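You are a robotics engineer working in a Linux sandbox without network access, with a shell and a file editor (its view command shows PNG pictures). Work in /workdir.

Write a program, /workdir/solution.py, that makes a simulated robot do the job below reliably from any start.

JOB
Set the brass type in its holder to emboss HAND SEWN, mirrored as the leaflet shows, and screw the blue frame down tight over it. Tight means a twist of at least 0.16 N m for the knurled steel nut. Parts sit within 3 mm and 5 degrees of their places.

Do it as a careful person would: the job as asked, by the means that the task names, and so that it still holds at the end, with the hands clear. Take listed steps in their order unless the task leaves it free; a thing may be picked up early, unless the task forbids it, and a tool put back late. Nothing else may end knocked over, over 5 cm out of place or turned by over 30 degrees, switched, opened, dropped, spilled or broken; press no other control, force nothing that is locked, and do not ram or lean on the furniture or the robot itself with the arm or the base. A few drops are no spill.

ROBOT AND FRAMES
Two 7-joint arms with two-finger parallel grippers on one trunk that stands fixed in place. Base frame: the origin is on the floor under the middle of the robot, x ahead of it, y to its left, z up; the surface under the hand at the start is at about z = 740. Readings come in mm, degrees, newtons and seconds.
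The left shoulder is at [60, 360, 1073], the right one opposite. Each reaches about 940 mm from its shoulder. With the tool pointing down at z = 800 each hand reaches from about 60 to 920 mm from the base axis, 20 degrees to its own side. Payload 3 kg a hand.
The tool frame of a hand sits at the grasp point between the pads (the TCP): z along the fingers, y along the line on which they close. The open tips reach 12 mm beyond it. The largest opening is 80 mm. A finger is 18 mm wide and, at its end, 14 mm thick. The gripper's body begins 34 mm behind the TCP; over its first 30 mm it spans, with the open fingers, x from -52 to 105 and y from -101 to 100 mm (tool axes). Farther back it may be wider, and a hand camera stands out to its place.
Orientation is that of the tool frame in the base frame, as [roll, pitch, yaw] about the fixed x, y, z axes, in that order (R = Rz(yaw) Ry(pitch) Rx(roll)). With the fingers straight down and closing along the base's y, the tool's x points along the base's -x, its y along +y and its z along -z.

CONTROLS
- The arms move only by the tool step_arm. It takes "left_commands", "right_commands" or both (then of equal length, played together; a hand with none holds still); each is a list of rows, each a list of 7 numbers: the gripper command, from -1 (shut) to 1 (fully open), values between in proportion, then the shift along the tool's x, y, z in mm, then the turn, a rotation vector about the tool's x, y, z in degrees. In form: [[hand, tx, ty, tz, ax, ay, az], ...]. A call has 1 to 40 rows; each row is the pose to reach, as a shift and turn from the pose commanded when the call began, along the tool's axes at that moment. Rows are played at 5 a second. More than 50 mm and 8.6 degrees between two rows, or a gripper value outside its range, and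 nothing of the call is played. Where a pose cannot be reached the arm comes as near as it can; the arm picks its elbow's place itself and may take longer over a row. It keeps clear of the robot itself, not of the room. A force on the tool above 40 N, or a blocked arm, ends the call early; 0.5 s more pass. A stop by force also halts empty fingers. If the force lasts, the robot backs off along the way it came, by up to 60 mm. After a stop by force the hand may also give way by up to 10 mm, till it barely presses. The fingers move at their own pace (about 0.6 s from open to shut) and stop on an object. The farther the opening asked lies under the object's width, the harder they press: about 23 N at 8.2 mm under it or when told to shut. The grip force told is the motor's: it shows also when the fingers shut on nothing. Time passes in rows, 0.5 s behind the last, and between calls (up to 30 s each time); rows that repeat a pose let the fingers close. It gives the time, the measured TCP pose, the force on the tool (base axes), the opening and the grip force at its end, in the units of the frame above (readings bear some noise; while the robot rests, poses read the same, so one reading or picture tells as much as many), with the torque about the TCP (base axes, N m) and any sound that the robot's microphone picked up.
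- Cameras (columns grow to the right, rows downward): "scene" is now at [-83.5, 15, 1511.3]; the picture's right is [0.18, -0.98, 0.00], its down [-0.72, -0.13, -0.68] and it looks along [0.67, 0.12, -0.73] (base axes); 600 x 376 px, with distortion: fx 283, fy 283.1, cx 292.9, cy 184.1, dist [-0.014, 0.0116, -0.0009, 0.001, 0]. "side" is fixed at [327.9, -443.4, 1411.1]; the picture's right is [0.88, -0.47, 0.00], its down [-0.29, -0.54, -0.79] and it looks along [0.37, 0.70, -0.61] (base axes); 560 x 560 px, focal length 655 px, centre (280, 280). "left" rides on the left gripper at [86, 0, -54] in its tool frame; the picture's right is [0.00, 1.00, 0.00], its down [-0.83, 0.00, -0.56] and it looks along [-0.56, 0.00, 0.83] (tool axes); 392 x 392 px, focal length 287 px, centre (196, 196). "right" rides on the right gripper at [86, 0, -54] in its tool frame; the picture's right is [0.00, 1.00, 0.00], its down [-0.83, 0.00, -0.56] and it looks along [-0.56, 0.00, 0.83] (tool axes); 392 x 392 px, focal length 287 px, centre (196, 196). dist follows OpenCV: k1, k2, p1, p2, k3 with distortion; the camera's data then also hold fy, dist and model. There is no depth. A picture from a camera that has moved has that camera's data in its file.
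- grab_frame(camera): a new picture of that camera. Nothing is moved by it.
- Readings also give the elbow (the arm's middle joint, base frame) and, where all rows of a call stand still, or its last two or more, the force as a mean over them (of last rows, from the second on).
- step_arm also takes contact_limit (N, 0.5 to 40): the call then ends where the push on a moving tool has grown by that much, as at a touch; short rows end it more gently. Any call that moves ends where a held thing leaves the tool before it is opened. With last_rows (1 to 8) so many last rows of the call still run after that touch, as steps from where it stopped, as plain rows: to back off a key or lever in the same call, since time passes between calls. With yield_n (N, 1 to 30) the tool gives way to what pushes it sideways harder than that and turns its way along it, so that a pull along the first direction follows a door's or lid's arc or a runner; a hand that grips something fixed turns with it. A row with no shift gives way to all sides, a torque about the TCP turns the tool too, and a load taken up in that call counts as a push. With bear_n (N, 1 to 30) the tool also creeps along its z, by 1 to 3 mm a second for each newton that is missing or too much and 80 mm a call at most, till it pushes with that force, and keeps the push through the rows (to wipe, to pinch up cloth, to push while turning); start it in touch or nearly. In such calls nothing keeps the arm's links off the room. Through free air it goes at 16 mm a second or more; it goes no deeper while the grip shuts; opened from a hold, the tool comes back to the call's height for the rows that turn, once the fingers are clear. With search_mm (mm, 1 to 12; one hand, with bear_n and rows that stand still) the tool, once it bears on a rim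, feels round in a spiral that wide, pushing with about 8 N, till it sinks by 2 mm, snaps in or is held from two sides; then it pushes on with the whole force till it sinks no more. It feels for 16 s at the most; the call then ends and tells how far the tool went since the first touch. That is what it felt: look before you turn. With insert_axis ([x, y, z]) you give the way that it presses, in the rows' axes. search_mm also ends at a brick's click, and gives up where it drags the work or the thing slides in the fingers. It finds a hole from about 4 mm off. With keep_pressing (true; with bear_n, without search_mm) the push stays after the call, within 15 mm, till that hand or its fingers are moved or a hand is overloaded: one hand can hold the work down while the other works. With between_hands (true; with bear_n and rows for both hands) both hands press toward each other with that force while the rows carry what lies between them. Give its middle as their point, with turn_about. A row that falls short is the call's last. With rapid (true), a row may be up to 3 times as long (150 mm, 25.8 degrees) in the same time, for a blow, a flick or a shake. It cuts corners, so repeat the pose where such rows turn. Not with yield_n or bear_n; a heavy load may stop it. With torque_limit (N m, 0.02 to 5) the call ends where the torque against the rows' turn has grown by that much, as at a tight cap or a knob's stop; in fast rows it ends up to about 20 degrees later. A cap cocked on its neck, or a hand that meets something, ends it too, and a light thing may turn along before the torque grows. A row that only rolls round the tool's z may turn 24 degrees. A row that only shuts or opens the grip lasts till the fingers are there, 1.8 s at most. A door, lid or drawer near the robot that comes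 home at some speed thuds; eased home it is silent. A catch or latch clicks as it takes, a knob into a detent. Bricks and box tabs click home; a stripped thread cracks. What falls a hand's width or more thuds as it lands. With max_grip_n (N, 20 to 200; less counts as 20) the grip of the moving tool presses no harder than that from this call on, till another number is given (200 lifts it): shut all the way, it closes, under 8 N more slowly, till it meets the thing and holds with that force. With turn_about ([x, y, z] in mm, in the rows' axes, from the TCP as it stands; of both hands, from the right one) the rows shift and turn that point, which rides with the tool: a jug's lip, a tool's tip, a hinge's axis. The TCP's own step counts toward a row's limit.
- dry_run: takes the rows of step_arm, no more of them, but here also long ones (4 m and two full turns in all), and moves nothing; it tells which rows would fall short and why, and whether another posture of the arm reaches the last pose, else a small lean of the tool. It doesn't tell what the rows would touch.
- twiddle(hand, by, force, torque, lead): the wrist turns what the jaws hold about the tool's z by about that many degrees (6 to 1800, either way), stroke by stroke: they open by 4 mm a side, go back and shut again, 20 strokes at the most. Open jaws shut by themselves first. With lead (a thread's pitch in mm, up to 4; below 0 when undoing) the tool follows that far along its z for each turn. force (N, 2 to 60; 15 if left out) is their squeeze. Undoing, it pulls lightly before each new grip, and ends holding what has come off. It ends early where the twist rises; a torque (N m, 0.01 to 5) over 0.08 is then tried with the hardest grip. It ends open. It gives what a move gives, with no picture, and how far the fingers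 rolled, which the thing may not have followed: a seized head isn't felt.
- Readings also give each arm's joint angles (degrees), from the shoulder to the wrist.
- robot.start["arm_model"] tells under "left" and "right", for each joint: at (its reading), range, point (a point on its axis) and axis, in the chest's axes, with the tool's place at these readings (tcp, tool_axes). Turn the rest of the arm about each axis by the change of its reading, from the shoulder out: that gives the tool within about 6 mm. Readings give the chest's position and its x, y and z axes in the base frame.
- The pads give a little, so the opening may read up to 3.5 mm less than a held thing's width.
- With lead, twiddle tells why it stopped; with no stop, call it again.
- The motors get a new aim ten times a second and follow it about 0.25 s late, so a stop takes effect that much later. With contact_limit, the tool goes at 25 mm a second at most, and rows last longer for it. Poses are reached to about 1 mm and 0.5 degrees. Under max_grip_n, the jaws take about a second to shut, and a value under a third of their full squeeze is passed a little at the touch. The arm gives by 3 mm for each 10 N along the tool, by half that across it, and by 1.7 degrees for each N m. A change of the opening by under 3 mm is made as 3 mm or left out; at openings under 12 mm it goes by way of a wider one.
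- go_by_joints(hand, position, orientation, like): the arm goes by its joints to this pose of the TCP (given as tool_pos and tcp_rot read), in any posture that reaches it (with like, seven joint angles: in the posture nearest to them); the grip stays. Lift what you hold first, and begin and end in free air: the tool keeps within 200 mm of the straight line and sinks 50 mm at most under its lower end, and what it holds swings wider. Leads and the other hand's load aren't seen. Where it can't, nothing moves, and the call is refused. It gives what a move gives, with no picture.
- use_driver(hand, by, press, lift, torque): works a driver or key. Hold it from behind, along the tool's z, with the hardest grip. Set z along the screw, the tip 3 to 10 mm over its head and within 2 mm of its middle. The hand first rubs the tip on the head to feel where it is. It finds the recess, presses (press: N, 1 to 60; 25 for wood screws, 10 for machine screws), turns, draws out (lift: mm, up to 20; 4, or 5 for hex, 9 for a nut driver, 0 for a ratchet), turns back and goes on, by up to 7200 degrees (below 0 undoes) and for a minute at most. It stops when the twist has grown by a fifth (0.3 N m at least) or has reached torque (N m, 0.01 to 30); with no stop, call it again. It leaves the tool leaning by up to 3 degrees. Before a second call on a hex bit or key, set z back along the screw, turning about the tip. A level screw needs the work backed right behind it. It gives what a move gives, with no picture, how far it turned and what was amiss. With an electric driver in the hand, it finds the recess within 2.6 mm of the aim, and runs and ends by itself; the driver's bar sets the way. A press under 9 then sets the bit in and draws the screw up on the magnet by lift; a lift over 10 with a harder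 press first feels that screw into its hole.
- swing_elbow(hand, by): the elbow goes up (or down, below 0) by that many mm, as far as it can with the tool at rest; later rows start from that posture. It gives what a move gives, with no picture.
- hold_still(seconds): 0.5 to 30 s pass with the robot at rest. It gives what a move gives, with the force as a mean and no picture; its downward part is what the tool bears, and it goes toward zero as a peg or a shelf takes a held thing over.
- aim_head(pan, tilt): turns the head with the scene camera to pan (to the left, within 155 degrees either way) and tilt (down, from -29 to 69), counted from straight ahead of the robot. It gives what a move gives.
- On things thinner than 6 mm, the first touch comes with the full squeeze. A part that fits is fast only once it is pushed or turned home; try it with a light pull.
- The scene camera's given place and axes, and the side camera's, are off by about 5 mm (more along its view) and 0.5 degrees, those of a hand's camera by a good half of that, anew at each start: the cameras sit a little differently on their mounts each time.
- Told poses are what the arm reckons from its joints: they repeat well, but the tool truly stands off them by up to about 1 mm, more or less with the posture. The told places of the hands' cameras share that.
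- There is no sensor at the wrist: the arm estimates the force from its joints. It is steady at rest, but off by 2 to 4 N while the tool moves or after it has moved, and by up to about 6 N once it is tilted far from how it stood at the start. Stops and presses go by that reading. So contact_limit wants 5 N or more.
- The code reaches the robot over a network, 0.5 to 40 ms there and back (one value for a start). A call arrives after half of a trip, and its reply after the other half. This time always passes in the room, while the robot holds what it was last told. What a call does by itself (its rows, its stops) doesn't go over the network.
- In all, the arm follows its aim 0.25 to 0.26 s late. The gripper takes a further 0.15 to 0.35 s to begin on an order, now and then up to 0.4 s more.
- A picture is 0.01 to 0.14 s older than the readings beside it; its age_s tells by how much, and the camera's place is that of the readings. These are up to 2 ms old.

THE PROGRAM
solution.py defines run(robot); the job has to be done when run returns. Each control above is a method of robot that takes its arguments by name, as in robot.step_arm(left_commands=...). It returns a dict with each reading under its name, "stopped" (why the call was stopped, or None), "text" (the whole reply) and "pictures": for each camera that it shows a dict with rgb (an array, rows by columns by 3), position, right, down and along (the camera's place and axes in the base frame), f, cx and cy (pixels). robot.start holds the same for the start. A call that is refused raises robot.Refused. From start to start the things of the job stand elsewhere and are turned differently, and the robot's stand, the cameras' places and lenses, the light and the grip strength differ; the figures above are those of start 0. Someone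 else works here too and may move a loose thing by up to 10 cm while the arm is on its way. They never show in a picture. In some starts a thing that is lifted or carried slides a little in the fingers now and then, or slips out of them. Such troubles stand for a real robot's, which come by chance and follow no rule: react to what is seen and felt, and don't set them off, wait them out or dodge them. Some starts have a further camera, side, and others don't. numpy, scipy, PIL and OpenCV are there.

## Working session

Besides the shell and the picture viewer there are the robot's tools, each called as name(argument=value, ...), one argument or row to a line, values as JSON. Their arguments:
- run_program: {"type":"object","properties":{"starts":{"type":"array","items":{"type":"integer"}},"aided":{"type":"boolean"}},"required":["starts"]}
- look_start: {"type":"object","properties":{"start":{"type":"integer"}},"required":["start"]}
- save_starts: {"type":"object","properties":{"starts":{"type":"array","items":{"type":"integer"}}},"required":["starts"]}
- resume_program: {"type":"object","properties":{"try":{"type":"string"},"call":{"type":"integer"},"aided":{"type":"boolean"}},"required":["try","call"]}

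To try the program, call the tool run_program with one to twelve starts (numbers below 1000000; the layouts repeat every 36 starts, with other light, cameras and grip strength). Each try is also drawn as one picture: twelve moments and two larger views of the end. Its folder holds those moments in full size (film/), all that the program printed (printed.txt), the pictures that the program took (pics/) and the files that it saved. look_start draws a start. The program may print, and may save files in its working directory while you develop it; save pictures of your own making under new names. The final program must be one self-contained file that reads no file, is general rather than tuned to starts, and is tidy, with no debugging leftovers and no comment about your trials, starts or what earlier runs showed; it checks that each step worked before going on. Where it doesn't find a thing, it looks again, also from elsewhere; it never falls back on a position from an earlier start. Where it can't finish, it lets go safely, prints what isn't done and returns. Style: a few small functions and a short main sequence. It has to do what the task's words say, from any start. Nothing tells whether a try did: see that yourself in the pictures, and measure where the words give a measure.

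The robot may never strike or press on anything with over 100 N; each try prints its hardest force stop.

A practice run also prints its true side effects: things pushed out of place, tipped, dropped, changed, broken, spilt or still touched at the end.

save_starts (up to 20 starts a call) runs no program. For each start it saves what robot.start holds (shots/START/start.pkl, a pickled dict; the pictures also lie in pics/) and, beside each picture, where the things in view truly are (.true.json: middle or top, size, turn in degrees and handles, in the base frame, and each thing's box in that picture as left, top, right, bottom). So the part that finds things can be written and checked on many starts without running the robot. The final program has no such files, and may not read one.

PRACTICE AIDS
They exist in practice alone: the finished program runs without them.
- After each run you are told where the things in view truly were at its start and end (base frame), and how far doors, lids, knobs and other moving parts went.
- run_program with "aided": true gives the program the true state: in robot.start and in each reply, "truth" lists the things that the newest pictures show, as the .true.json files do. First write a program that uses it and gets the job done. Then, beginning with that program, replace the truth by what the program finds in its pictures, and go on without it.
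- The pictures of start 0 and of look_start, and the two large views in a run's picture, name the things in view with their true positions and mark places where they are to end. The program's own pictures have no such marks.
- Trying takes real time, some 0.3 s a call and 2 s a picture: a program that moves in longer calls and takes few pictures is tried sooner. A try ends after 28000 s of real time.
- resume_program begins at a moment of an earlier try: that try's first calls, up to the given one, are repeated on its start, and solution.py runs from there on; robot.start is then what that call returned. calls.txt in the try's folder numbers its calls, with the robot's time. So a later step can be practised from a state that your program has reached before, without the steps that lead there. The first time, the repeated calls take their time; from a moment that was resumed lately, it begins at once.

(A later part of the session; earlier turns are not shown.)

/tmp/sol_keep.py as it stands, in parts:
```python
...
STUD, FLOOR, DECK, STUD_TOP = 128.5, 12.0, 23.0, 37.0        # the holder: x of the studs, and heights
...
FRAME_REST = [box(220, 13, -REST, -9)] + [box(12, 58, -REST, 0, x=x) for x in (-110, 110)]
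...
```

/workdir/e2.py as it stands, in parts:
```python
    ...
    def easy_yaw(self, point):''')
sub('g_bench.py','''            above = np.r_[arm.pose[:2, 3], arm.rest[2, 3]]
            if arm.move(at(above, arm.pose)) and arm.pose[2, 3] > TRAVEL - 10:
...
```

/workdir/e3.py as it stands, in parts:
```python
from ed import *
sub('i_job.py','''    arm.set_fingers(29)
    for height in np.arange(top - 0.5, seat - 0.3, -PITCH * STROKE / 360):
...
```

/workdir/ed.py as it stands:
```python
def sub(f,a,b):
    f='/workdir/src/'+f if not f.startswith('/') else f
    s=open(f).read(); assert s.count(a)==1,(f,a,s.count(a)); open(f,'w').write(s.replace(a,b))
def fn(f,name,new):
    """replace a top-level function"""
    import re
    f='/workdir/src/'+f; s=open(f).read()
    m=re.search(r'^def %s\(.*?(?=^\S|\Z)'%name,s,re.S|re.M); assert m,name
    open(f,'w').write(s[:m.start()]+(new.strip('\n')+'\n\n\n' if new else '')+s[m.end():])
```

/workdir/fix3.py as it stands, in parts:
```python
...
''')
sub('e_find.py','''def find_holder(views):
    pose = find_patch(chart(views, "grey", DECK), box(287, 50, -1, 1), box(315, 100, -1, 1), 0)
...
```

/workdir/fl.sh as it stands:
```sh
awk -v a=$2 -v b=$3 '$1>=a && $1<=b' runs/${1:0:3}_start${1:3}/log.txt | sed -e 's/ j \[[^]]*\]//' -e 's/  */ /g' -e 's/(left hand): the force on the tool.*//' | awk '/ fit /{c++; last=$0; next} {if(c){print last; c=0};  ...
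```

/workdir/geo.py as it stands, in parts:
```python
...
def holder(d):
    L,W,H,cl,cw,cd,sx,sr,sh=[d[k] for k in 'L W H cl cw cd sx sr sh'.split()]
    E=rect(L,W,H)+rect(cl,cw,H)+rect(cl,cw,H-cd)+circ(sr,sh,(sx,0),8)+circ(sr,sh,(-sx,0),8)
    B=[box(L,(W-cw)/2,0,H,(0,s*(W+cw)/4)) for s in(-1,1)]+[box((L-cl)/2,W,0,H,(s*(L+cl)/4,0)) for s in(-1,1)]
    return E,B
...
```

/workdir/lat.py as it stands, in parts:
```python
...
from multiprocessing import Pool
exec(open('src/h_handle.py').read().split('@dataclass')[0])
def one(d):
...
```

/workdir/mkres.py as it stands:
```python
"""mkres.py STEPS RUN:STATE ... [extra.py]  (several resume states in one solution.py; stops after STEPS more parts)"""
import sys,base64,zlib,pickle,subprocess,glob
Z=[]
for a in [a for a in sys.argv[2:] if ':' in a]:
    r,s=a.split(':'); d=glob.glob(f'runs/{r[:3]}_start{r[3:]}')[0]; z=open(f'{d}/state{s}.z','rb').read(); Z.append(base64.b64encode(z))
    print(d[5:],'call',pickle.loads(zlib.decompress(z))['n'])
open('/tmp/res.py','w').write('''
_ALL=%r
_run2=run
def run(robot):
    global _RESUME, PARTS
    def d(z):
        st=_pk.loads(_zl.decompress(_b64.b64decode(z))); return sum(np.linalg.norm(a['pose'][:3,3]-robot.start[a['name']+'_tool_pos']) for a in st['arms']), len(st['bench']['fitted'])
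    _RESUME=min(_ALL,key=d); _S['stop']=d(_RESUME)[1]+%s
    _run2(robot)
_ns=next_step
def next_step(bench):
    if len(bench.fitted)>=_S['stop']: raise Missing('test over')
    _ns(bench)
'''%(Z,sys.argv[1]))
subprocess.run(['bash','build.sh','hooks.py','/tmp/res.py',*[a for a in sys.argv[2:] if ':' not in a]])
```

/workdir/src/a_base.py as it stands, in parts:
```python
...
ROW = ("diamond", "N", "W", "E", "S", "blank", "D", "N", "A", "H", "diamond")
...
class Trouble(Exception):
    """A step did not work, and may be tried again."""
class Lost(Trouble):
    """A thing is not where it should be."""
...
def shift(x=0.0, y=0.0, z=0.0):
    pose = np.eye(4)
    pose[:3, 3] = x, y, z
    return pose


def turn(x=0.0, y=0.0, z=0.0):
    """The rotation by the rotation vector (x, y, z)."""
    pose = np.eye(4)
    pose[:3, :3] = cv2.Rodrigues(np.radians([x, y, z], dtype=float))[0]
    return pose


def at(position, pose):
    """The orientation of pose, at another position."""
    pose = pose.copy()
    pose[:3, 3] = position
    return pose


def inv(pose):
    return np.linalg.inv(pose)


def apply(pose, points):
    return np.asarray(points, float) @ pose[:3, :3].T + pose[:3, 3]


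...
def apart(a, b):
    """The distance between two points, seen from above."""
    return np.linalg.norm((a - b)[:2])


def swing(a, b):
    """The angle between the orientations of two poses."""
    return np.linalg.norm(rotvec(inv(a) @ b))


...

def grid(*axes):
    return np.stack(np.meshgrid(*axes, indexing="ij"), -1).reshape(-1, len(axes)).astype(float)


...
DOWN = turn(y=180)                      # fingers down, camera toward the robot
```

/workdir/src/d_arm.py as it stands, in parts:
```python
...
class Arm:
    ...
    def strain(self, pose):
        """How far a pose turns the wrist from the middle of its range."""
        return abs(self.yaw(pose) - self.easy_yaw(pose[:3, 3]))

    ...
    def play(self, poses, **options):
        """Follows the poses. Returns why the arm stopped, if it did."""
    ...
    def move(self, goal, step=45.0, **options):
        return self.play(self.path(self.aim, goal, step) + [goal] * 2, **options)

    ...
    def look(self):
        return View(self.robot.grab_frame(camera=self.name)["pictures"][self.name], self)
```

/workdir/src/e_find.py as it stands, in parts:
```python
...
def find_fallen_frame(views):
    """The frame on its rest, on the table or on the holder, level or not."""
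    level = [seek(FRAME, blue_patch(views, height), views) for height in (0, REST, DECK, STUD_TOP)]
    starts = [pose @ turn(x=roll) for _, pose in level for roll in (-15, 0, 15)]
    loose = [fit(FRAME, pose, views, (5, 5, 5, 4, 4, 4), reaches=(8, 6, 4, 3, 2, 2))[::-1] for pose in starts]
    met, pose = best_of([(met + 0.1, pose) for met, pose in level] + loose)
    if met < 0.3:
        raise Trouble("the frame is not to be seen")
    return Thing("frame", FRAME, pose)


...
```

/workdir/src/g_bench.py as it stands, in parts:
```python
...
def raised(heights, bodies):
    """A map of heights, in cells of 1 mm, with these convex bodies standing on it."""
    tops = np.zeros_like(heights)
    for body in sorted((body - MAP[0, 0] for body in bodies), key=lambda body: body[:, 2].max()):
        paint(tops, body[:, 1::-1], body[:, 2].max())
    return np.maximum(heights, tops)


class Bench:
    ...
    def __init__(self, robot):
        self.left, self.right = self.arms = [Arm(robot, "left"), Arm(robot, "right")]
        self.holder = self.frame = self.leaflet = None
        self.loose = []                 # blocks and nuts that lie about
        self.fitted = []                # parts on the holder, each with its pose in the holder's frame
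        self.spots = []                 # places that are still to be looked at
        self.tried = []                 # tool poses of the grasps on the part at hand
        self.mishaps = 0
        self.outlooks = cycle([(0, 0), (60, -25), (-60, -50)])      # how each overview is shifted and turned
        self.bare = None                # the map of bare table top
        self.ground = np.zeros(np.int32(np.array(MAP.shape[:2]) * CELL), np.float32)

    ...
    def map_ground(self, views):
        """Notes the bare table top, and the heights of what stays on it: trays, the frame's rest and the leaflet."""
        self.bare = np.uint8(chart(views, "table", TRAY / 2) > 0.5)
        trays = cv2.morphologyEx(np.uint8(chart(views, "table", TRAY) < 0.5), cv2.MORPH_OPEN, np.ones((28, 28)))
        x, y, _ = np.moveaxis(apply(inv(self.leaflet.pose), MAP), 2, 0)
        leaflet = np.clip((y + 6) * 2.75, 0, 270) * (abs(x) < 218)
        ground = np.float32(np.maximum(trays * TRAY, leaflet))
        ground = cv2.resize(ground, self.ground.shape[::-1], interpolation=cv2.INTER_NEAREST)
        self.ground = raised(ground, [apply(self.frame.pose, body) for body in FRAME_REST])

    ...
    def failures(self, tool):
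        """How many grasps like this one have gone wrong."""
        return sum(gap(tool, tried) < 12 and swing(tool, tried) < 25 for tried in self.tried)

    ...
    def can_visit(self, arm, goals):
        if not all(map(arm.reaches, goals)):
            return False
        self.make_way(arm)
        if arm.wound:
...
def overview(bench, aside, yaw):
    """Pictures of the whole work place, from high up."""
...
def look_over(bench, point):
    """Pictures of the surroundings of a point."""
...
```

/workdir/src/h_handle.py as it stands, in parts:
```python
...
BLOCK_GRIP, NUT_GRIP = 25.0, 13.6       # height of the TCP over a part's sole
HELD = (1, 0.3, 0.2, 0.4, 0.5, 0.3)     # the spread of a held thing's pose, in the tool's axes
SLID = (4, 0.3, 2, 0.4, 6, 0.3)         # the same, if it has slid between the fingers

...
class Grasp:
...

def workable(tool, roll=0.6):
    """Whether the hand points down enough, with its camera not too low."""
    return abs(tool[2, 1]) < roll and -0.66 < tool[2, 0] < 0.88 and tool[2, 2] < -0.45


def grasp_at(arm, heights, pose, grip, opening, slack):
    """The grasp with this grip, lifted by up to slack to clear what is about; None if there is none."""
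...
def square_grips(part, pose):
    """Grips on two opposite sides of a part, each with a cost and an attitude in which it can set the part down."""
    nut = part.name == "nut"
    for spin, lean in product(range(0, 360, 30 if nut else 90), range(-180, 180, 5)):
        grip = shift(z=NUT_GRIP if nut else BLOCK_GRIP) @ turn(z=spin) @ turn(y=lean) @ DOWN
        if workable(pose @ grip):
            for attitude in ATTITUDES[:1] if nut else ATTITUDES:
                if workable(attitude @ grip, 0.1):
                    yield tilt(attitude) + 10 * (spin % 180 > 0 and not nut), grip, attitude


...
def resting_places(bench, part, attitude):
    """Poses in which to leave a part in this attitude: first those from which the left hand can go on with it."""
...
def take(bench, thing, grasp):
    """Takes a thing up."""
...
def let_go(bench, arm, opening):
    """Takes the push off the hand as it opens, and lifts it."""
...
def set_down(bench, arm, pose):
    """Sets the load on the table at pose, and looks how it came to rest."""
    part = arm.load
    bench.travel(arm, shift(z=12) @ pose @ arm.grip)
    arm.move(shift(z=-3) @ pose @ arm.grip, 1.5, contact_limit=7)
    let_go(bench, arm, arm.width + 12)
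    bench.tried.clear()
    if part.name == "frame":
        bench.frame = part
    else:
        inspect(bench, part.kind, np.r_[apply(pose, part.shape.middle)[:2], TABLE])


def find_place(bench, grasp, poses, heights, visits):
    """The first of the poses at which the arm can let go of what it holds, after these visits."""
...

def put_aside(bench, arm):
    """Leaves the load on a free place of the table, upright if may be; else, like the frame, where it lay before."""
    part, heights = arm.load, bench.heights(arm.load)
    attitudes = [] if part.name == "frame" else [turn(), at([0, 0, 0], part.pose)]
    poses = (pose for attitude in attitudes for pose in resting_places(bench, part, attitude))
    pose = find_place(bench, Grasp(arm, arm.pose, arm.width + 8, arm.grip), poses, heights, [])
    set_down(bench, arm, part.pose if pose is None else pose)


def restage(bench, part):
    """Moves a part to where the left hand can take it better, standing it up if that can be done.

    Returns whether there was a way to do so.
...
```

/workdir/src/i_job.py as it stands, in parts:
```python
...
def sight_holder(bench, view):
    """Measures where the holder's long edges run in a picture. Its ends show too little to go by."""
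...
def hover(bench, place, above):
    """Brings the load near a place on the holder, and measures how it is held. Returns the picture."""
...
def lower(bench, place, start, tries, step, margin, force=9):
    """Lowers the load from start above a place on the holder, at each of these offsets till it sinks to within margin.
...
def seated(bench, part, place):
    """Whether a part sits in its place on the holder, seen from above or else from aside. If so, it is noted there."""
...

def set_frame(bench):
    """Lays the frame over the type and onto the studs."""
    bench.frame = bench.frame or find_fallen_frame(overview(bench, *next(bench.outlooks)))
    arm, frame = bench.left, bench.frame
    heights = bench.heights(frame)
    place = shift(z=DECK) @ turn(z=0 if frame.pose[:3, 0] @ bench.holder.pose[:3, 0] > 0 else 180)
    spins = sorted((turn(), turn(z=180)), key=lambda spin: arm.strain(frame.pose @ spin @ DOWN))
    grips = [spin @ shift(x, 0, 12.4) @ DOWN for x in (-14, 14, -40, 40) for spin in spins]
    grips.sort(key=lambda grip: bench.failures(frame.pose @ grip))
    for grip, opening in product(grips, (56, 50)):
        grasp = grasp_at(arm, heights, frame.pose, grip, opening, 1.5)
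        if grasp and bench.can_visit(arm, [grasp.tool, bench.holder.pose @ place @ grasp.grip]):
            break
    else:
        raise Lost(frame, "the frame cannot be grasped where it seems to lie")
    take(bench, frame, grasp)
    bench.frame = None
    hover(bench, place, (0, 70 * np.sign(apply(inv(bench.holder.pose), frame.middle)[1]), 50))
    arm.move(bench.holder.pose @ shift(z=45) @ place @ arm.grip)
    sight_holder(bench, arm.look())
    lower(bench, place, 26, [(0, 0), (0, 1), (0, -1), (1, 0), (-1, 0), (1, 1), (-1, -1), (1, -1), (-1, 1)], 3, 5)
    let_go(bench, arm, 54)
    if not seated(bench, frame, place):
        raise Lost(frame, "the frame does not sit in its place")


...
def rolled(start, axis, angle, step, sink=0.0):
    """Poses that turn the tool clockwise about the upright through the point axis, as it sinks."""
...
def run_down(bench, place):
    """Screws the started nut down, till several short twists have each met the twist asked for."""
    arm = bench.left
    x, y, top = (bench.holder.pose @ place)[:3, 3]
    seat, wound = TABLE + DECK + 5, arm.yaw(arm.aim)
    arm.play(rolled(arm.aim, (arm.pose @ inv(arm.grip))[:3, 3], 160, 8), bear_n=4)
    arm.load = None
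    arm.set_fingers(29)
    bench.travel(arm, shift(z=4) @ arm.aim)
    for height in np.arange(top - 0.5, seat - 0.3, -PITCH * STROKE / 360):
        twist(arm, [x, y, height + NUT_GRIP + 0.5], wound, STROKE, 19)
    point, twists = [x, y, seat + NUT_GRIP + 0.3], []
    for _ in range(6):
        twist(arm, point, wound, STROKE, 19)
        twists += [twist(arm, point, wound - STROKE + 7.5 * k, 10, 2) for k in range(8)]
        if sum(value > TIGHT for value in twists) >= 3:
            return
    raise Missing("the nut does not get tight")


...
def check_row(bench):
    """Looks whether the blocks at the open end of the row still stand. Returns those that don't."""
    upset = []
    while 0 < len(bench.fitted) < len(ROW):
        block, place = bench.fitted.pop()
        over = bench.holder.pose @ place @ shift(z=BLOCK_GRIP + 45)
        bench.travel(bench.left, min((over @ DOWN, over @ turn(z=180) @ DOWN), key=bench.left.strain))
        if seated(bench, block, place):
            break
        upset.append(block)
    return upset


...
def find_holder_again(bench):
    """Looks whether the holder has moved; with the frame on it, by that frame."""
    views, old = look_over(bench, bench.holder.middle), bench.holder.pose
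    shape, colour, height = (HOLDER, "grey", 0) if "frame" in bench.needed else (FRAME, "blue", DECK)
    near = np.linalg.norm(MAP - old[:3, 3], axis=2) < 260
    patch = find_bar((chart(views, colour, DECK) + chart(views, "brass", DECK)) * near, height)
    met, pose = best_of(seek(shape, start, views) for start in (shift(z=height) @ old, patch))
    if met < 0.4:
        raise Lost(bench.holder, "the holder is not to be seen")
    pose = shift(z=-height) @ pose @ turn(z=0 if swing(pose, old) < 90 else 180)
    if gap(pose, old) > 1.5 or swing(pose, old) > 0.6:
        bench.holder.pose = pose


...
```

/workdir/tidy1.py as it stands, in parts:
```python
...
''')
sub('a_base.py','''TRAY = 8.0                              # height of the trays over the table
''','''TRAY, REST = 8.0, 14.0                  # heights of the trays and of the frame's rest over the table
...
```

```bash
cd /workdir && cp -r src src_bak_050 && python3 - <<'E'
from ed import *
sub('e_find.py',"for roll in (-15, 0, 15)]","for roll in (-35, -15, 0, 15, 35)]")
sub('a_base.py','''def grid(*axes):''','''def roll(pose):
    """The angle by which the y axis of a pose rises."""
    return np.degrees(np.arcsin(pose[2, 1]))


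def grid(*axes):''')
sub('e_find.py',"starts = [pose @ turn(x=roll) for _, pose in level for roll in (-35, -15, 0, 15, 35)]","starts = [pose @ turn(x=angle) for _, pose in level for angle in (-35, -15, 0, 15, 35)]")
sub('h_handle.py',"HELD = (1, 0.3, 0.2, 0.4, 0.5, 0.3) ","HELD = (1, 0.7, 0.2, 0.4, 0.5, 0.3) ")
sub('h_handle.py',"SLID = (4, 0.3, 2, 0.4, 6, 0.3) ","SLID = (4, 0.7, 2, 0.4, 6, 0.3) ")
sub('h_handle.py','''def workable(tool, roll=0.6):
    """Whether the hand points down enough, with its camera not too low."""
    return abs(tool[2, 1]) < roll and''','''def workable(tool, most_roll=36.9):
    """Whether the hand points down enough, with its camera not too low."""
    return abs(roll(tool)) < most_roll and''')
sub('h_handle.py',"workable(attitude @ grip, 0.1)","workable(attitude @ grip, 5.7)")
sub('g_bench.py',"self.holder = self.frame = self.leaflet = None\n","self.holder = self.frame = self.leaflet = None\n        self.frame_rest = None          # the pose of the frame on its rest\n")
sub('g_bench.py',"        self.ground = raised(ground, [apply(self.frame.pose, body) for body in FRAME_REST])","        self.frame_rest = self.frame.pose\n        self.ground = raised(ground, [apply(self.frame_rest, body) for body in FRAME_REST])")
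sub('h_handle.py',"        bench.frame = part\n","        bench.frame = find_fallen_frame(look_over(bench, pose[:3, 3]))\n")
fn('h_handle.py','put_aside','''def put_aside(bench, arm):
    """Leaves the frame on its rest, and another load on a free place of the table, upright if may be."""
    part = arm.load
    if part.name == "frame":
        angle = roll(part.pose)
        pose = in_line(bench.frame_rest, part.pose) @ shift(z=abs(angle) / 3) @ turn(x=angle)
    else:
        attitudes = [turn(), at([0, 0, 0], part.pose)]
        poses = (pose for attitude in attitudes for pose in resting_places(bench, part, attitude))
        pose = find_place(bench, Grasp(arm, arm.pose, arm.width + 8, arm.grip), poses, bench.heights(part), [])
    set_down(bench, arm, part.pose if pose is None else pose)
''')
sub('a_base.py','''def grid(*axes):''','''def in_line(pose, other):
    """A pose, turned end for end if it then lies more like the other."""
    return pose @ turn(z=0 if pose[:3, 0] @ other[:3, 0] > 0 else 180)


def grid(*axes):''')
sub('i_job.py',"pose = shift(z=-height) @ pose @ turn(z=0 if swing(pose, old) < 90 else 180)","pose = in_line(shift(z=-height) @ pose, old)")
fn('i_job.py','set_frame','''def frame_grasp(bench, frame, goal):
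    """A grasp across the frame that takes it to goal. Where it lies aslant or hemmed in, one on a rail of it."""
    arm, heights, angle = bench.left, bench.heights(frame), roll(frame.pose)
    heights[heights < 6] = 0            # the low bar of the rest may have been shoved aside
    spins = sorted((turn(), turn(z=180)), key=lambda spin: arm.strain(frame.pose @ spin @ DOWN))
    holds = [(shift(y=y, z=2 - abs(angle) / 12) @ turn(x=-angle), 18) for y in (-17, 17) if y * angle > -200]
    if abs(angle) < 12:
        holds.insert(0, (shift(z=2), 51))
    grips = [(hold @ spin @ shift(x, 0, 10.4) @ DOWN, opening)
             for hold, opening in holds for x in (-14, -34) for spin in spins]
    for grip, opening in sorted(grips, key=lambda pair: bench.failures(frame.pose @ pair[0])):
        grasp = grasp_at(arm, heights, frame.pose, grip, opening, 1.5)
        if grasp and bench.can_visit(arm, [grasp.tool, goal @ grasp.grip]):
            return grasp
    raise Lost(frame, "the frame cannot be grasped where it seems to lie")


def set_frame(bench):
    """Lays the frame over the type and onto the studs."""
    arm, frame = bench.left, bench.frame or find_fallen_frame(overview(bench, *next(bench.outlooks)))
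    goal = in_line(bench.holder.pose @ shift(z=DECK), frame.pose)
    place = inv(bench.holder.pose) @ goal
    take(bench, frame, frame_grasp(bench, frame, goal))
    bench.frame = None
    if arm.width < 30:
        raise Trouble("the frame is held by one rail, and has to go back to its rest")
    hover(bench, place, (0, 70 * np.sign(apply(inv(bench.holder.pose), frame.middle)[1]), 50))
    arm.move(bench.holder.pose @ shift(z=45) @ place @ arm.grip)
    sight_holder(bench, arm.look())
    lower(bench, place, 26, [(0, 0), (0, 1), (0, -1), (1, 0), (-1, 0), (1, 1), (-1, -1), (1, -1), (-1, 1)], 3, 5)
    let_go(bench, arm, 54)
    if not seated(bench, frame, place):
        raise Lost(frame, "the frame does not sit in its place")
''')
sub('i_job.py','''    """Looks whether the blocks at the open end of the row still stand. Returns those that don't."""
    upset = []
    while 0 < len(bench.fitted) < len(ROW):''','''    """Looks whether the blocks at the end of the row still stand, unless the frame hides them. Returns the others."""
    upset = []
    while bench.fitted and bench.frame and apart(bench.frame.middle, bench.holder.pose[:3, 3]) > 55:''')
sub('i_job.py',"arm.play(rolled(arm.aim, (arm.pose @ inv(arm.grip))[:3, 3], 160, 8), bear_n=4)","arm.play(rolled(arm.aim, apply(arm.pose, inv(arm.grip)[:3, 3] * [1, 0, 1]), 160, 8), bear_n=4)")
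E
grep -n "roll\b" src/*.py | grep -v "np.roll"
```

```text
src/a_base.py:110:def roll(pose):
src/h_handle.py:19:def workable(tool, most_roll=36.9):
src/h_handle.py:21:    return abs(roll(tool)) < most_roll and -0.66 < tool[2, 0] < 0.88 and tool[2, 2] < -0.45
src/h_handle.py:177:        angle = roll(part.pose)
src/i_job.py:107:    arm, heights, angle = bench.left, bench.heights(frame), roll(frame.pose)
```

```bash
cd /workdir && python3 - <<'E'
from ed import *
sub('h_handle.py','''def workable(tool, most_roll=36.9):
    """Whether the hand points down enough, with its camera not too low."""
    return abs(roll(tool)) < most_roll and''','''def workable(tool, aslant=0.6):
    """Whether the hand points down enough, with its camera not too low."""
    return abs(tool[2, 1]) < aslant and''')
sub('h_handle.py',"workable(attitude @ grip, 5.7)","workable(attitude @ grip, 0.1)")
E
cat > exp5.py <<'E'

_ns5=next_step; _F=[1]
def next_step(bench):
    if bench.frame_rest is None: bench.frame_rest=shift(513.8,100,754)@turn(z=-90)
    _ns5(bench)
_sf5=set_frame
def set_frame(bench):
    if _F: _F.pop(); bench.tried.clear(); bench.frame=find_fallen_frame(look_over(bench,bench.frame.middle))
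    _sf5(bench)
E
python3 mkres.py 1 049293:n395 049293:n442 049293:n455 exp5.py; awk 'length>120' src/*.py
```

```text
049_start293 call 395
049_start293 call 442
049_start293 call 455
```

resume_program(
  try="049_start293",
  call=395,
  aided=true,
)

```text
start 293: the program ran to its end; ended at 787 s after 94 calls; force stops 4, the hardest at 87 N; side effects: none; picture: runs/050_start293/film.png
truly, at the start (base frame, mm): type holder middle [652.0, 100.0, 758.0], turned -90.0 degrees; diamond type block middle [653.0, 506.0, 756.0], turned -105.0 degrees; letter n type block middle [757.0, 276.0, 756.0], turned -132.0 degrees; letter w type block middle [422.0, 314.0, 756.0], turned -169.0 degrees; letter e type block middle [350.0, -141.0, 756.0], turned -100.0 degrees; letter s type block middle [673.0, 392.0, 764.0], turned -177.0 degrees; blank space block middle [805.0, 335.0, 753.0], turned -113.0 degrees; letter d type block middle [647.0, -224.0, 764.0], turned 93.0 degrees; letter n type block middle [484.0, 406.0, 748.0], turned 144.0 degrees; letter a type block middle [742.0, -164.0, 756.0], turned -165.0 degrees; letter h type block middle [444.0, -32.0, 756.0], turned 111.0 degrees; diamond type block middle [481.0, -116.0, 747.0], turned -44.0 degrees; blue clamp frame middle [515.0, 100.0, 756.0], turned -90.0 degrees; knurled steel nut middle [646.0, -154.0, 753.0], turned -161.0 degrees; knurled steel nut middle [758.0, -22.0, 745.0], turned -33.0 degrees; letter m type block middle [537.0, -164.0, 764.0], turned -90.0 degrees
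truly, at the end (base frame, mm): type holder middle [653.0, 100.0, 758.0], turned -90.0 degrees; diamond type block middle [605.0, 186.0, 768.0], turned -90.0 degrees; letter n type block middle [605.0, 170.0, 768.0], turned 90.0 degrees; letter w type block middle [605.0, 150.0, 768.0], turned -90.0 degrees; letter e type block middle [605.0, 129.0, 768.0], turned -90.0 degrees; letter s type block middle [605.0, 114.0, 768.0], turned -90.0 degrees; blank space block middle [605.0, 100.0, 765.0], turned -90.0 degrees; letter d type block middle [605.0, 85.0, 768.0], turned -90.0 degrees; letter n type block middle [605.0, 68.0, 768.0], turned -90.0 degrees; letter a type block middle [605.0, 50.0, 768.0], turned -90.0 degrees; letter h type block middle [605.0, 32.0, 768.0], turned 90.0 degrees; diamond type block middle [605.0, 15.0, 768.0], turned 90.0 degrees; blue clamp frame middle [606.0, 100.0, 765.0], turned -90.0 degrees; knurled steel nut middle [646.0, -154.0, 753.0], turned -161.0 degrees; knurled steel nut middle [758.0, -22.0, 745.0], turned -33.0 degrees; bare handle rod middle [565.0, -620.0, 860.0], turned -90.0 degrees
Setting right: the frame is held by one rail, and has to go back to its rest
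Setting right: the frame slipped out of the fingers
Setting right: the frame cannot be grasped where it seems to lie
Setting right: the frame cannot be grasped where it seems to lie
Setting right: the left arm did not get where it should: stopped in row 13 (left hand): the force on the tool passed its limit at 58 N (the readings are from after the stop); the commanded pose is now the measured one
Setting right: the left arm did not get where it should: stopped in row 5 (left hand): the force on the tool passed its limit at 55 N (the readings are from after the stop); the commanded pose is now the measured one
Setting right: the left arm did not get where it should: stopped in row 5 (left hand): the force on the tool passed its limit at 44 N (the readings are from after the stop); the commanded pose is now the measured one
Setting right: the frame is no longer where it was
Stopped, as test over. Not in place: nut, nut
t 787.0 calls 489 pics 20 cpu 17
```

resume_program(
  try="049_start293",
  call=442,
  aided=true,
)

```text
start 293: the program ran to its end; ended at 1090 s after 222 calls; force stops 0; side effects: none; picture: runs/051_start293/film.png
truly, at the start (base frame, mm): type holder middle [652.0, 100.0, 758.0], turned -90.0 degrees; diamond type block middle [653.0, 506.0, 756.0], turned -105.0 degrees; letter n type block middle [757.0, 276.0, 756.0], turned -132.0 degrees; letter w type block middle [422.0, 314.0, 756.0], turned -169.0 degrees; letter e type block middle [350.0, -141.0, 756.0], turned -100.0 degrees; letter s type block middle [673.0, 392.0, 764.0], turned -177.0 degrees; blank space block middle [805.0, 335.0, 753.0], turned -113.0 degrees; letter d type block middle [647.0, -224.0, 764.0], turned 93.0 degrees; letter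 n type block middle [484.0, 406.0, 748.0], turned 144.0 degrees; letter a type block middle [742.0, -164.0, 756.0], turned -165.0 degrees; letter h type block middle [444.0, -32.0, 756.0], turned 111.0 degrees; diamond type block middle [481.0, -116.0, 747.0], turned -44.0 degrees; blue clamp frame middle [515.0, 100.0, 756.0], turned -90.0 degrees; knurled steel nut middle [646.0, -154.0, 753.0], turned -161.0 degrees; knurled steel nut middle [758.0, -22.0, 745.0], turned -33.0 degrees; letter m type block middle [537.0, -164.0, 764.0], turned -90.0 degrees
truly, at the end (base frame, mm): type holder middle [652.0, 100.0, 758.0], turned -90.0 degrees; diamond type block middle [605.0, 186.0, 768.0], turned -90.0 degrees; letter n type block middle [605.0, 170.0, 768.0], turned 90.0 degrees; letter w type block middle [605.0, 150.0, 768.0], turned -90.0 degrees; letter e type block middle [605.0, 129.0, 768.0], turned -90.0 degrees; letter s type block middle [605.0, 114.0, 768.0], turned -90.0 degrees; blank space block middle [605.0, 99.0, 765.0], turned -90.0 degrees; letter d type block middle [605.0, 85.0, 768.0], turned -90.0 degrees; letter n type block middle [605.0, 68.0, 768.0], turned -90.0 degrees; letter a type block middle [605.0, 50.0, 768.0], turned -90.0 degrees; letter h type block middle [605.0, 32.0, 768.0], turned 90.0 degrees; diamond type block middle [605.0, 15.0, 768.0], turned 90.0 degrees; blue clamp frame middle [562.0, 101.0, 754.0], turned -90.0 degrees; knurled steel nut middle [646.0, -154.0, 753.0], turned -161.0 degrees; knurled steel nut middle [758.0, -22.0, 745.0], turned -33.0 degrees; bare handle rod middle [565.0, -620.0, 860.0], turned -90.0 degrees
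Setting right: the frame cannot be grasped where it seems to lie
Setting right: the frame cannot be grasped where it seems to lie
Setting right: the frame cannot be grasped where it seems to lie
Setting right: the frame cannot be grasped where it seems to lie
Setting right: the frame cannot be grasped where it seems to lie
Setting right: the frame cannot be grasped where it seems to lie
Setting right: the frame cannot be grasped where it seems to lie
Setting right: the frame cannot be grasped where it seems to lie
Setting right: the frame cannot be grasped where it seems to lie
Setting right: the frame cannot be grasped where it seems to lie
Setting right: the frame cannot be grasped where it seems to lie
Setting right: the frame cannot be grasped where it seems to lie
Setting right: the frame cannot be grasped where it seems to lie
Setting right: the frame cannot be grasped where it seems to lie
Setting right: the frame cannot be grasped where it seems to lie
Setting right: the frame cannot be grasped where it seems to lie
Setting right: the frame cannot be grasped where it seems to lie
Setting right: the frame cannot be grasped where it seems to lie
Setting right: the frame cannot be grasped where it seems to lie
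Setting right: the frame cannot be grasped where it seems to lie
Setting right: the frame cannot be grasped where it seems to lie
Setting right: the frame cannot be grasped where it seems to lie
Setting right: the frame cannot be grasped where it seems to lie
Setting right: the frame cannot be grasped where it seems to lie
Setting right: the frame cannot be grasped where it seems to lie
Setting right: the frame cannot be grasped where it seems to lie
Setting right: the frame cannot be grasped where it seems to lie
Setting right: the frame cannot be grasped where it seems to lie
Setting right: the frame cannot be grasped where it seems to lie
Stopped, as it went wrong time and again. Not in place: frame, nut, nut
t 1089.6 calls 664 pics 58 cpu 93
```

resume_program(
  try="049_start293",
  call=455,
  aided=true,
)

```text
start 293: the program ran to its end; ended at 973 s after 150 calls; force stops 1, the hardest at 60 N; side effects: none; picture: runs/052_start293/film.png
truly, at the start (base frame, mm): type holder middle [652.0, 100.0, 758.0], turned -90.0 degrees; diamond type block middle [653.0, 506.0, 756.0], turned -105.0 degrees; letter n type block middle [757.0, 276.0, 756.0], turned -132.0 degrees; letter w type block middle [422.0, 314.0, 756.0], turned -169.0 degrees; letter e type block middle [350.0, -141.0, 756.0], turned -100.0 degrees; letter s type block middle [673.0, 392.0, 764.0], turned -177.0 degrees; blank space block middle [805.0, 335.0, 753.0], turned -113.0 degrees; letter d type block middle [647.0, -224.0, 764.0], turned 93.0 degrees; letter n type block middle [484.0, 406.0, 748.0], turned 144.0 degrees; letter a type block middle [742.0, -164.0, 756.0], turned -165.0 degrees; letter h type block middle [444.0, -32.0, 756.0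], turned 111.0 degrees; diamond type block middle [481.0, -116.0, 747.0], turned -44.0 degrees; blue clamp frame middle [515.0, 100.0, 756.0], turned -90.0 degrees; knurled steel nut middle [646.0, -154.0, 753.0], turned -161.0 degrees; knurled steel nut middle [758.0, -22.0, 745.0], turned -33.0 degrees; letter m type block middle [537.0, -164.0, 764.0], turned -90.0 degrees
truly, at the end (base frame, mm): type holder middle [653.0, 100.0, 758.0], turned -90.0 degrees; diamond type block middle [605.0, 186.0, 768.0], turned -90.0 degrees; letter n type block middle [605.0, 170.0, 768.0], turned 90.0 degrees; letter w type block middle [605.0, 150.0, 768.0], turned -90.0 degrees; letter e type block middle [605.0, 129.0, 768.0], turned -89.0 degrees; letter s type block middle [605.0, 113.0, 768.0], turned -90.0 degrees; blank space block middle [605.0, 99.0, 765.0], turned -90.0 degrees; letter d type block middle [605.0, 85.0, 768.0], turned -90.0 degrees; letter n type block middle [605.0, 67.0, 768.0], turned -90.0 degrees; letter a type block middle [605.0, 50.0, 768.0], turned -90.0 degrees; letter h type block middle [605.0, 31.0, 768.0], turned 91.0 degrees; diamond type block middle [606.0, 15.0, 768.0], turned -90.0 degrees; blue clamp frame middle [606.0, 99.0, 765.0], turned -90.0 degrees; knurled steel nut middle [646.0, -154.0, 753.0], turned -161.0 degrees; knurled steel nut middle [758.0, -22.0, 745.0], turned -33.0 degrees; bare handle rod middle [565.0, -620.0, 860.0], turned -90.0 degrees
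Setting right: the frame is held by one rail, and has to go back to its rest
Setting right: the unread is no longer where it was
Setting right: the frame slipped out of the fingers
Stopped, as test over. Not in place: nut, nut
t 973.0 calls 605 pics 37 cpu 29
```

```bash
cd /workdir && bash fl.sh 050293 0 770 200 | grep -v "check_row\|look_over ->\|find_fallen_frame (" | cut -c1-190
```

```text
 0.0 #395 look_over [598.2 100.1 778.6]
 646.1 #397 . l 8 [ 534.9 108.3 1009.9] F [0.3 0.8 0.7] Tz -0.08 w 80.2 0.0 
 646.1 #398 pic 0
 648.3 #399 . l 8 [ 590.1 298.7 1010.9] F [ 0.2 -0.2 -0.1] Tz -0.11 w 80.2 0.2 
 648.3 #400 pic 1
 648.3 #400 find_fallen_frame -> frame<[599.7 100. 37.2] y-88.9 t35.6>
 648.3 #400 set_frame 
 648.3 #401 take frame<[599.7 100. 37.2] y-88.9 t35.6> G(left <[613.8 114.3 56.7] y91.1 t179.9> o18)
 654.0 #402 . l 10 [612.4 114. 846.7] F [-1.4 1.4 0.9] Tz -0.08 w 18.2 0.0 
 654.0 #403 pic 2
 654.0 #403 fit <[599.5 99.9 37.2] y-89.3 t35.6> met 0.59 moved [ 0.1 -0.1 0.1] [ 0. -0.2 -0.3] [('blue cla', [600.0, 100.0, 779.0], -89.0, 39)]
 657.0 #404 . l 8 {'contact_limit': 12} [613.8 114.1 796.6] F [-1. 0.9 2.4] Tz -0.04 w 18.2 0.1 
 658.1 #405 . l 2 [613.5 114.1 796.7] F [-1.7 0.9 1. ] Tz -0.17 w 10.6 33.8 
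 658.1 #405 PRINT Setting right: the frame is held by one rail, and has to go back to its rest
 658.1 #405 recover the frame is held by one rail, and has to go back to its rest
 658.1 #405 put_aside left
 658.1 #405 set_down left <[513.8 100. 25.9] y-90.0 t35.6>
 659.7 #406 . l 7 [528.4 114.1 803.8] F [ 1.2 0.7 -1.7] Tz -0.06 w 4.6 34.1 stopped in row 6 
 659.7 #406 PRINT Setting right: the frame slipped out of the fingers
 659.7 #406 recover the frame slipped out of the fingers
 661.0 #407 . l 2 [528.3 114.2 803.8] F [ 0.7 1.8 -0.4] Tz -0.07 w 12.5 0.0 
 662.5 #408 . l 5 [528. 114.2 849.7] F [ 0.8 1.3 -1.2] Tz -0.16 w 12.5 0.0 
 662.5 #408 look_over [512.8 100.1 786. ]
 664.7 #410 . l 8 [ 468.4 147.6 1009.2] F [0.8 0. 1.1] Tz -0.09 w 79.8 0.0 
 664.7 #411 pic 3
 666.8 #412 . l 8 [ 631.3 259.3 1010.8] F [-1.6 0.5 0.1] Tz -0.08 w 79.8 0.0 
 666.8 #413 pic 4
 666.8 #413 find_fallen_frame -> frame<[523.1 112.7 36.7] y-89.8 t63.6>
 666.8 #413 set_frame 
 666.8 #413 PRINT Setting right: the frame cannot be grasped where it seems to lie
 666.8 #413 recover the frame cannot be grasped where it seems to lie
 671.0 #414 . l 2 [ 631.2 259.2 1010.9] F [-1.6 0.5 0. ] Tz -0.08 w 79.8 0.0 
 672.5 #415 . l 5 [ 631. 259. 1055.9] F [0.7 1.2 1.9] Tz -0.17 w 79.8 0.1 
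 675.8 #416 . l 14 [604. 15.6 822.5] F [0.7 1.2 0.8] Tz 0.02 w 79.8 0.0 
 675.8 #416 seated diamond<[603.5 15.8 12. ] y-89.9 t0.0> <[84.2 0. 12. ] y0.0 t0.0>
 676.9 #417 . l 3 [604.1 15.6 822.6] F [0.7 1.1 0.8] Tz 0.03 w 79.8 0.0 
 676.9 #418 pic 5
 678.7 #419 . l 6 [633.7 1.1 832.8] F [-0.1 1.4 1.8] Tz -0.1 w 79.8 0.0 
 678.7 #420 pic 6
 678.7 #420 seated -> True
 678.7 #420 look_over [521.3 112.7 777.6]
 683.0 #421 . l 18 [ 622.3 579.6 1080. ] F [-0.4 2.7 1. ] Tz -0.01 w 79.8 0.1 
 684.3 #422 UNWIND left [ 619.8 580. 1079.9] [-19. 9. -2. 106. 0. 65. -22.] None
 688.9 #424 . r 20 [ 584.2 123.2 1010.2] F [ 0. -0.3 -1.4] Tz 0.09 w 79.8 0.0 
 688.9 #425 pic 7
 691.0 #426 . r 8 [ 585. -75.5 1009.9] F [-0.6 0.2 -0.5] Tz -0.16 w 79.8 0.0 
 691.0 #427 pic 8
 691.0 #427 find_fallen_frame -> frame<[532.8 91.6 52.2] y-90.2 t64.4>
 691.0 #427 set_frame 
 691.0 #427 PRINT Setting right: the frame cannot be grasped where it seems to lie
 691.0 #427 recover the frame cannot be grasped where it seems to lie
 695.2 #428 . r 2 [ 585. -75.4 1009.9] F [-0.6 0.1 -0.6] Tz -0.16 w 79.8 0.1 
 696.7 #429 . r 5 [ 585.3 -75.5 1055.5] F [-0.4 0. -0.5] Tz -0.23 w 79.8 0.0 
 700.6 #430 . r 17 [ 620.6 -580. 1079.8] F [-2.1 0.9 -2.2] Tz 0.03 w 79.8 0.1 
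 701.5 #431 UNWIND right [ 620.6 -580. 1079.7] [-21. 9. -0. 106. 0. 65. -22.] None
 706.0 #432 . l 20 [605.5 16.3 821.2] F [ 0.2 -0.1 0.6] Tz -0.02 w 79.8 0.1 
 706.0 #432 seated diamond<[603.5 15.8 12. ] y-89.9 t0.0> <[84.2 0. 12. ] y0.0 t0.0>
 707.1 #433 . l 3 [605.5 16.3 821.2] F [ 0.3 -0.2 0.5] Tz -0.01 w 79.8 0.1 
 707.1 #434 pic 9
 708.9 #435 . l 6 [635.4 1.4 831.3] F [-1.3 0.4 0.1] Tz -0.08 w 79.8 0.0 
 708.9 #436 pic 10
 708.9 #436 seated -> True
 708.9 #436 look_over [530.9 91.6 793.1]
 711.9 #438 . l 12 [ 477.4 56. 1009.6] F [1. 1.3 0.5] Tz -0.09 w 79.8 0.0 
 711.9 #439 pic 11
 714.0 #440 . l 8 [ 394.2 235.8 1010.3] F [-1.5 -1.2 0.4] Tz -0.06 w 79.8 0.1 
 714.0 #441 pic 12
 714.0 #441 find_fallen_frame -> frame<[554.2 97.5 0. ] y-89.9 t0.0>
 714.0 #441 set_frame 
 714.0 #442 take frame<[554.2 97.5 0. ] y-89.9 t0.0> G(left <[537.2 111.5 13.2] y90.1 t180.0> o18)
 720.3 #443 . l 14 [538.7 110.7 810. ] F [-0.9 1.9 1.7] Tz -0.02 w 17.9 0.1 stopped in row 13 
 720.3 #443 PRINT Setting right: the left arm did not get where it should: stopped in row 13 
 720.3 #443 recover the left arm did not get where it should: stopped in row 13 
 721.4 #444 . l 2 [539. 110.6 810. ] F [-0.1 1.7 3.6] Tz -0.03 w 25.8 0.2 
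 723.0 #445 . l 5 [538.9 110.8 854.5] F [ 0.4 0.8 -0.3] Tz -0.1 w 25.8 0.1 
 723.0 #445 set_frame 
 723.0 #446 take frame<[554.2 97.5 0. ] y-89.9 t0.0> G(left <[537.1 131.5 13.2] y90.1 t180.0> o18)
 724.4 #447 . l 6 [537.9 131.6 810. ] F [-0.6 0.6 3.7] Tz -0.11 w 17.9 0.2 stopped in row 5 
 724.4 #447 PRINT Setting right: the left arm did not get where it should: stopped in row 5 
 724.4 #447 recover the left arm did not get where it should: stopped in row 5 
 725.7 #448 . l 2 [538. 131.6 809.9] F [-0.2 1.2 3.6] Tz -0.09 w 25.8 0.1 
 727.2 #449 . l 5 [537.4 131.7 854.4] F [0.1 1.2 0.6] Tz -0.13 w 25.8 0.1 
 727.2 #449 set_frame 
 727.2 #450 take frame<[554.2 97.5 0. ] y-89.9 t0.0> G(left <[537.2 111.5 13.2] y90.1 t180.0> o18)
 728.7 #451 . l 6 [537. 111.5 809.9] F [-0.3 0.5 5.6] Tz -0.02 w 17.9 0.3 stopped in row 5 
 728.7 #451 PRINT Setting right: the left arm did not get where it should: stopped in row 5 
 728.7 #451 recover the left arm did not get where it should: stopped in row 5 
 730.4 #452 . l 2 [536.8 111.5 810.1] F [0.2 0.5 1.9] Tz -0.02 w 25.8 0.0 
 731.9 #453 . l 5 [536.6 112. 854.6] F [-1.5 0.6 -0.2] Tz -0.13 w 25.8 0.0 
 731.9 #453 set_frame 
 731.9 #454 take frame<[554.2 97.5 0. ] y-89.9 t0.0> G(left <[537.1 131.5 13.2] y90.1 t180.0> o18)
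 733.7 #455 . l 6 [537.6 131.2 803.2] F [-0.9 0.5 0.4] Tz -0.13 w 17.9 0.0 
 733.7 #456 pic 13
 733.7 #456 fit <[555.7 98.5 0. ] y-89.8 t0.0> met 0.17 moved [-1. 1.5 0. ] [ 0. -0. 0.] []
 733.7 #456 PRINT Setting right: the frame is no longer where it was
 733.7 #456 recover the frame is no longer where it was
 734.9 #457 . l 2 [537.6 131.3 803.2] F [-0.9 0.5 0.3] Tz -0.12 w 25.8 0.0 
 736.4 #458 . l 5 [537.5 131.3 847.8] F [ 0.3 -1.4 0.3] Tz -0.16 w 25.8 0.0 
 736.4 #458 look_over [554.2 97.5 742.1]
 739.7 #459 . l 14 [ 620.5 581. 1077.9] F [-0.8 0.8 1.2] Tz -0.05 w 25.8 0.0 
 740.7 #460 UNWIND left [ 619.9 580.3 1080. ] [-18. 9. -4. 106. 1. 65. -22.] None
 745.1 #462 . r 19 [ 617.8 103.9 1009.7] F [-1.2 0.1 -2.4] Tz -0.03 w 79.8 0.0 
 745.1 #463 pic 14
 747.2 #464 . r 8 [ 608.8 -93.5 1010.8] F [0.1 1.6 1.9] Tz 0.0 w 79.8 0.1 
 747.2 #465 pic 15
 747.2 #465 find_fallen_frame -> frame<[497. 99.8 14. ] y-89.9 t0.0>
 747.2 #465 set_frame 
 754.4 #466 . r 17 [ 620.4 -579.9 1081. ] F [ 0.8 -0.9 -0.8] Tz 0.04 w 79.8 0.1 
 755.1 #467 UNWIND right [ 620.3 -579.6 1079.9] [-23. 9. 2. 106. -0. 65. -21.] None
 755.1 #468 take frame<[497. 99.8 14. ] y-89.9 t0.0> G(left <[497. 113.8 26.4] y90.1 t180.0> o51)
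 759.5 #469 . l 19 [498.8 114. 814.8] F [-1. -0.1 -0.9] Tz 0.01 w 50.9 0.0 
 759.5 #470 pic 16
 759.5 #470 fit <[497.3 100.2 14. ] y-89.8 t0.0> met 0.72 moved [-0.3 0.3 0. ] [ 0. -0. 0.1] [('blue cla', [498.0, 100.0, 756.0], -90.0, 180)]
 762.4 #471 . l 8 {'contact_limit': 12} [497.1 114.1 767. ] F [0.5 2.3 0. ] Tz -0.02 w 50.9 0.1 
 764.2 #472 . l 2 [497.2 114.1 767. ] F [ 0.6 2.6 -0.3] Tz -0.01 w 43.7 34.0 
 764.2 #472 hover <[-0. 0. 23.] y0.0 t0.0> (0 -70.00 50)
 766.1 #473 . l 7 [533.6 113.1 825.7] F [ 0.4 1.4 -2.3] Tz -0.15 w 43.7 34.4 
 766.1 #474 pic 17
 766.1 #474 check_grip left 
 766.1 #474 fit <[534.4 108.6 58.8] y-90.0 t21.5> met 0.26 moved [-0.4 0.9 -2.1] [ 0.1 1.3 -0.1] []
 766.1 #474 check_grip -> 0.69
 766.1 #474 hover -> 
 767.7 #475 . l 4 [604.8 114. 821.1] F [ 0.2 1.1 -4.3] Tz -0.1 w 43.7 34.6 
 767.7 #476 pic 18
 767.7 #476 fit <[604.2 99.9 -0. ] y-89.8 t0.0> met 0.69 moved [ 0. 1. -0.] [-0. 0. 0.] [('type hol', [653.0, 100.0, 758.0], -90.0, 0)]
 767.7 #476 lower <[-0. 0. 23.] y0.0 t0.0> 26 ((0 0) (0 1) (0 -1) (1 0)) 3 5
 768.9 #477 . l 3 [605. 114.2 802.3] F [ 0. 1.1 -0.8] Tz -0.09 w 43.7 34.8 
```

```bash
cd /workdir && python3 - <<'E'
from ed import *
fn('i_job.py','frame_grasp','''def frame_grasp(bench, frame, goal):
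    """A grasp across the frame that takes it to goal. Where it lies hemmed in, one on a rail; not on a raised one."""
    arm, heights, angle = bench.left, bench.heights(frame), roll(frame.pose)
    heights[heights < 6] = 0            # the low bar of the rest may have been shoved aside
    spins = sorted((turn(), turn(z=180)), key=lambda spin: arm.strain(frame.pose @ spin @ DOWN))
    holds = [(shift(z=2), 51)] + [(shift(0, y, 2) @ turn(x=-angle), 16) for y in (-17, 17) if y * angle < 200]
    deeper = abs(angle) / 12
    grips = [(hold @ spin @ shift(x, 0, 10.4 - deeper) @ DOWN, opening)
             for hold, opening in holds for x in (-14, -34) for spin in spins]
    for grip, opening in sorted(grips, key=lambda pair: bench.failures(frame.pose @ pair[0])):
        grasp = grasp_at(arm, heights, frame.pose, grip, opening, 1.5 + deeper)
        if grasp and bench.can_visit(arm, [grasp.tool, goal @ grasp.grip]):
            return grasp
    raise Lost(frame, "the frame cannot be grasped where it seems to lie")
''')
sub('h_handle.py',"angle = roll(part.pose)","angle = -roll(inv(arm.grip))")
E
python3 mkres.py 1 049293:n395 049293:n442 049293:n455 exp5.py; awk 'length>120' src/*.py
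```

```text
049_start293 call 395
049_start293 call 442
049_start293 call 455
```

resume_program(
  try="049_start293",
  call=395,
  aided=true,
)

```text
start 293: the program ran to its end; ended at 679 s after 24 calls; force stops 0; side effects: none; picture: runs/053_start293/film.png
truly, at the start (base frame, mm): type holder middle [652.0, 100.0, 758.0], turned -90.0 degrees; diamond type block middle [653.0, 506.0, 756.0], turned -105.0 degrees; letter n type block middle [757.0, 276.0, 756.0], turned -132.0 degrees; letter w type block middle [422.0, 314.0, 756.0], turned -169.0 degrees; letter e type block middle [350.0, -141.0, 756.0], turned -100.0 degrees; letter s type block middle [673.0, 392.0, 764.0], turned -177.0 degrees; blank space block middle [805.0, 335.0, 753.0], turned -113.0 degrees; letter d type block middle [647.0, -224.0, 764.0], turned 93.0 degrees; letter n type block middle [484.0, 406.0, 748.0], turned 144.0 degrees; letter a type block middle [742.0, -164.0, 756.0], turned -165.0 degrees; letter h type block middle [444.0, -32.0, 756.0], turned 111.0 degrees; diamond type block middle [481.0, -116.0, 747.0], turned -44.0 degrees; blue clamp frame middle [515.0, 100.0, 756.0], turned -90.0 degrees; knurled steel nut middle [646.0, -154.0, 753.0], turned -161.0 degrees; knurled steel nut middle [758.0, -22.0, 745.0], turned -33.0 degrees; letter m type block middle [537.0, -164.0, 764.0], turned -90.0 degrees
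truly, at the end (base frame, mm): type holder middle [652.0, 100.0, 758.0], turned -90.0 degrees; diamond type block middle [605.0, 186.0, 768.0], turned -90.0 degrees; letter n type block middle [605.0, 170.0, 768.0], turned 90.0 degrees; letter w type block middle [605.0, 150.0, 768.0], turned -90.0 degrees; letter e type block middle [605.0, 129.0, 768.0], turned -90.0 degrees; letter s type block middle [605.0, 114.0, 768.0], turned -90.0 degrees; blank space block middle [605.0, 100.0, 765.0], turned -90.0 degrees; letter d type block middle [605.0, 85.0, 768.0], turned -90.0 degrees; letter n type block middle [605.0, 68.0, 768.0], turned -90.0 degrees; letter a type block middle [605.0, 50.0, 768.0], turned -90.0 degrees; letter h type block middle [605.0, 32.0, 768.0], turned 90.0 degrees; diamond type block middle [605.0, 15.0, 768.0], turned 90.0 degrees; blue clamp frame middle [606.0, 99.0, 765.0], turned -90.0 degrees; knurled steel nut middle [646.0, -154.0, 753.0], turned -161.0 degrees; knurled steel nut middle [758.0, -22.0, 745.0], turned -33.0 degrees; bare handle rod middle [565.0, -620.0, 860.0], turned -90.0 degrees
Stopped, as test over. Not in place: nut, nut
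t 679.2 calls 419 pics 6 cpu 4
```

resume_program(
  try="049_start293",
  call=442,
  aided=true,
)

```text
start 293: the program ran to its end; ended at 773 s after 43 calls; force stops 0; side effects: none; picture: runs/054_start293/film.png
truly, at the start (base frame, mm): type holder middle [652.0, 100.0, 758.0], turned -90.0 degrees; diamond type block middle [653.0, 506.0, 756.0], turned -105.0 degrees; letter n type block middle [757.0, 276.0, 756.0], turned -132.0 degrees; letter w type block middle [422.0, 314.0, 756.0], turned -169.0 degrees; letter e type block middle [350.0, -141.0, 756.0], turned -100.0 degrees; letter s type block middle [673.0, 392.0, 764.0], turned -177.0 degrees; blank space block middle [805.0, 335.0, 753.0], turned -113.0 degrees; letter d type block middle [647.0, -224.0, 764.0], turned 93.0 degrees; letter n type block middle [484.0, 406.0, 748.0], turned 144.0 degrees; letter a type block middle [742.0, -164.0, 756.0], turned -165.0 degrees; letter h type block middle [444.0, -32.0, 756.0], turned 111.0 degrees; diamond type block middle [481.0, -116.0, 747.0], turned -44.0 degrees; blue clamp frame middle [515.0, 100.0, 756.0], turned -90.0 degrees; knurled steel nut middle [646.0, -154.0, 753.0], turned -161.0 degrees; knurled steel nut middle [758.0, -22.0, 745.0], turned -33.0 degrees; letter m type block middle [537.0, -164.0, 764.0], turned -90.0 degrees
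truly, at the end (base frame, mm): type holder middle [652.0, 100.0, 758.0], turned -90.0 degrees; diamond type block middle [605.0, 186.0, 768.0], turned -90.0 degrees; letter n type block middle [605.0, 170.0, 768.0], turned 90.0 degrees; letter w type block middle [605.0, 150.0, 768.0], turned -90.0 degrees; letter e type block middle [605.0, 129.0, 768.0], turned -90.0 degrees; letter s type block middle [605.0, 114.0, 768.0], turned -90.0 degrees; blank space block middle [605.0, 99.0, 765.0], turned -90.0 degrees; letter d type block middle [605.0, 85.0, 768.0], turned -90.0 degrees; letter n type block middle [605.0, 68.0, 768.0], turned -90.0 degrees; letter a type block middle [605.0, 50.0, 768.0], turned -90.0 degrees; letter h type block middle [605.0, 32.0, 768.0], turned 90.0 degrees; diamond type block middle [605.0, 15.0, 768.0], turned 90.0 degrees; blue clamp frame middle [605.0, 100.0, 765.0], turned -90.0 degrees; knurled steel nut middle [646.0, -154.0, 753.0], turned -161.0 degrees; knurled steel nut middle [758.0, -22.0, 745.0], turned -33.0 degrees; bare handle rod middle [565.0, -620.0, 860.0], turned -90.0 degrees
Setting right: the frame is held by one rail, and has to go back to its rest
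Stopped, as test over. Not in place: nut, nut
t 773.2 calls 485 pics 10 cpu 8
```

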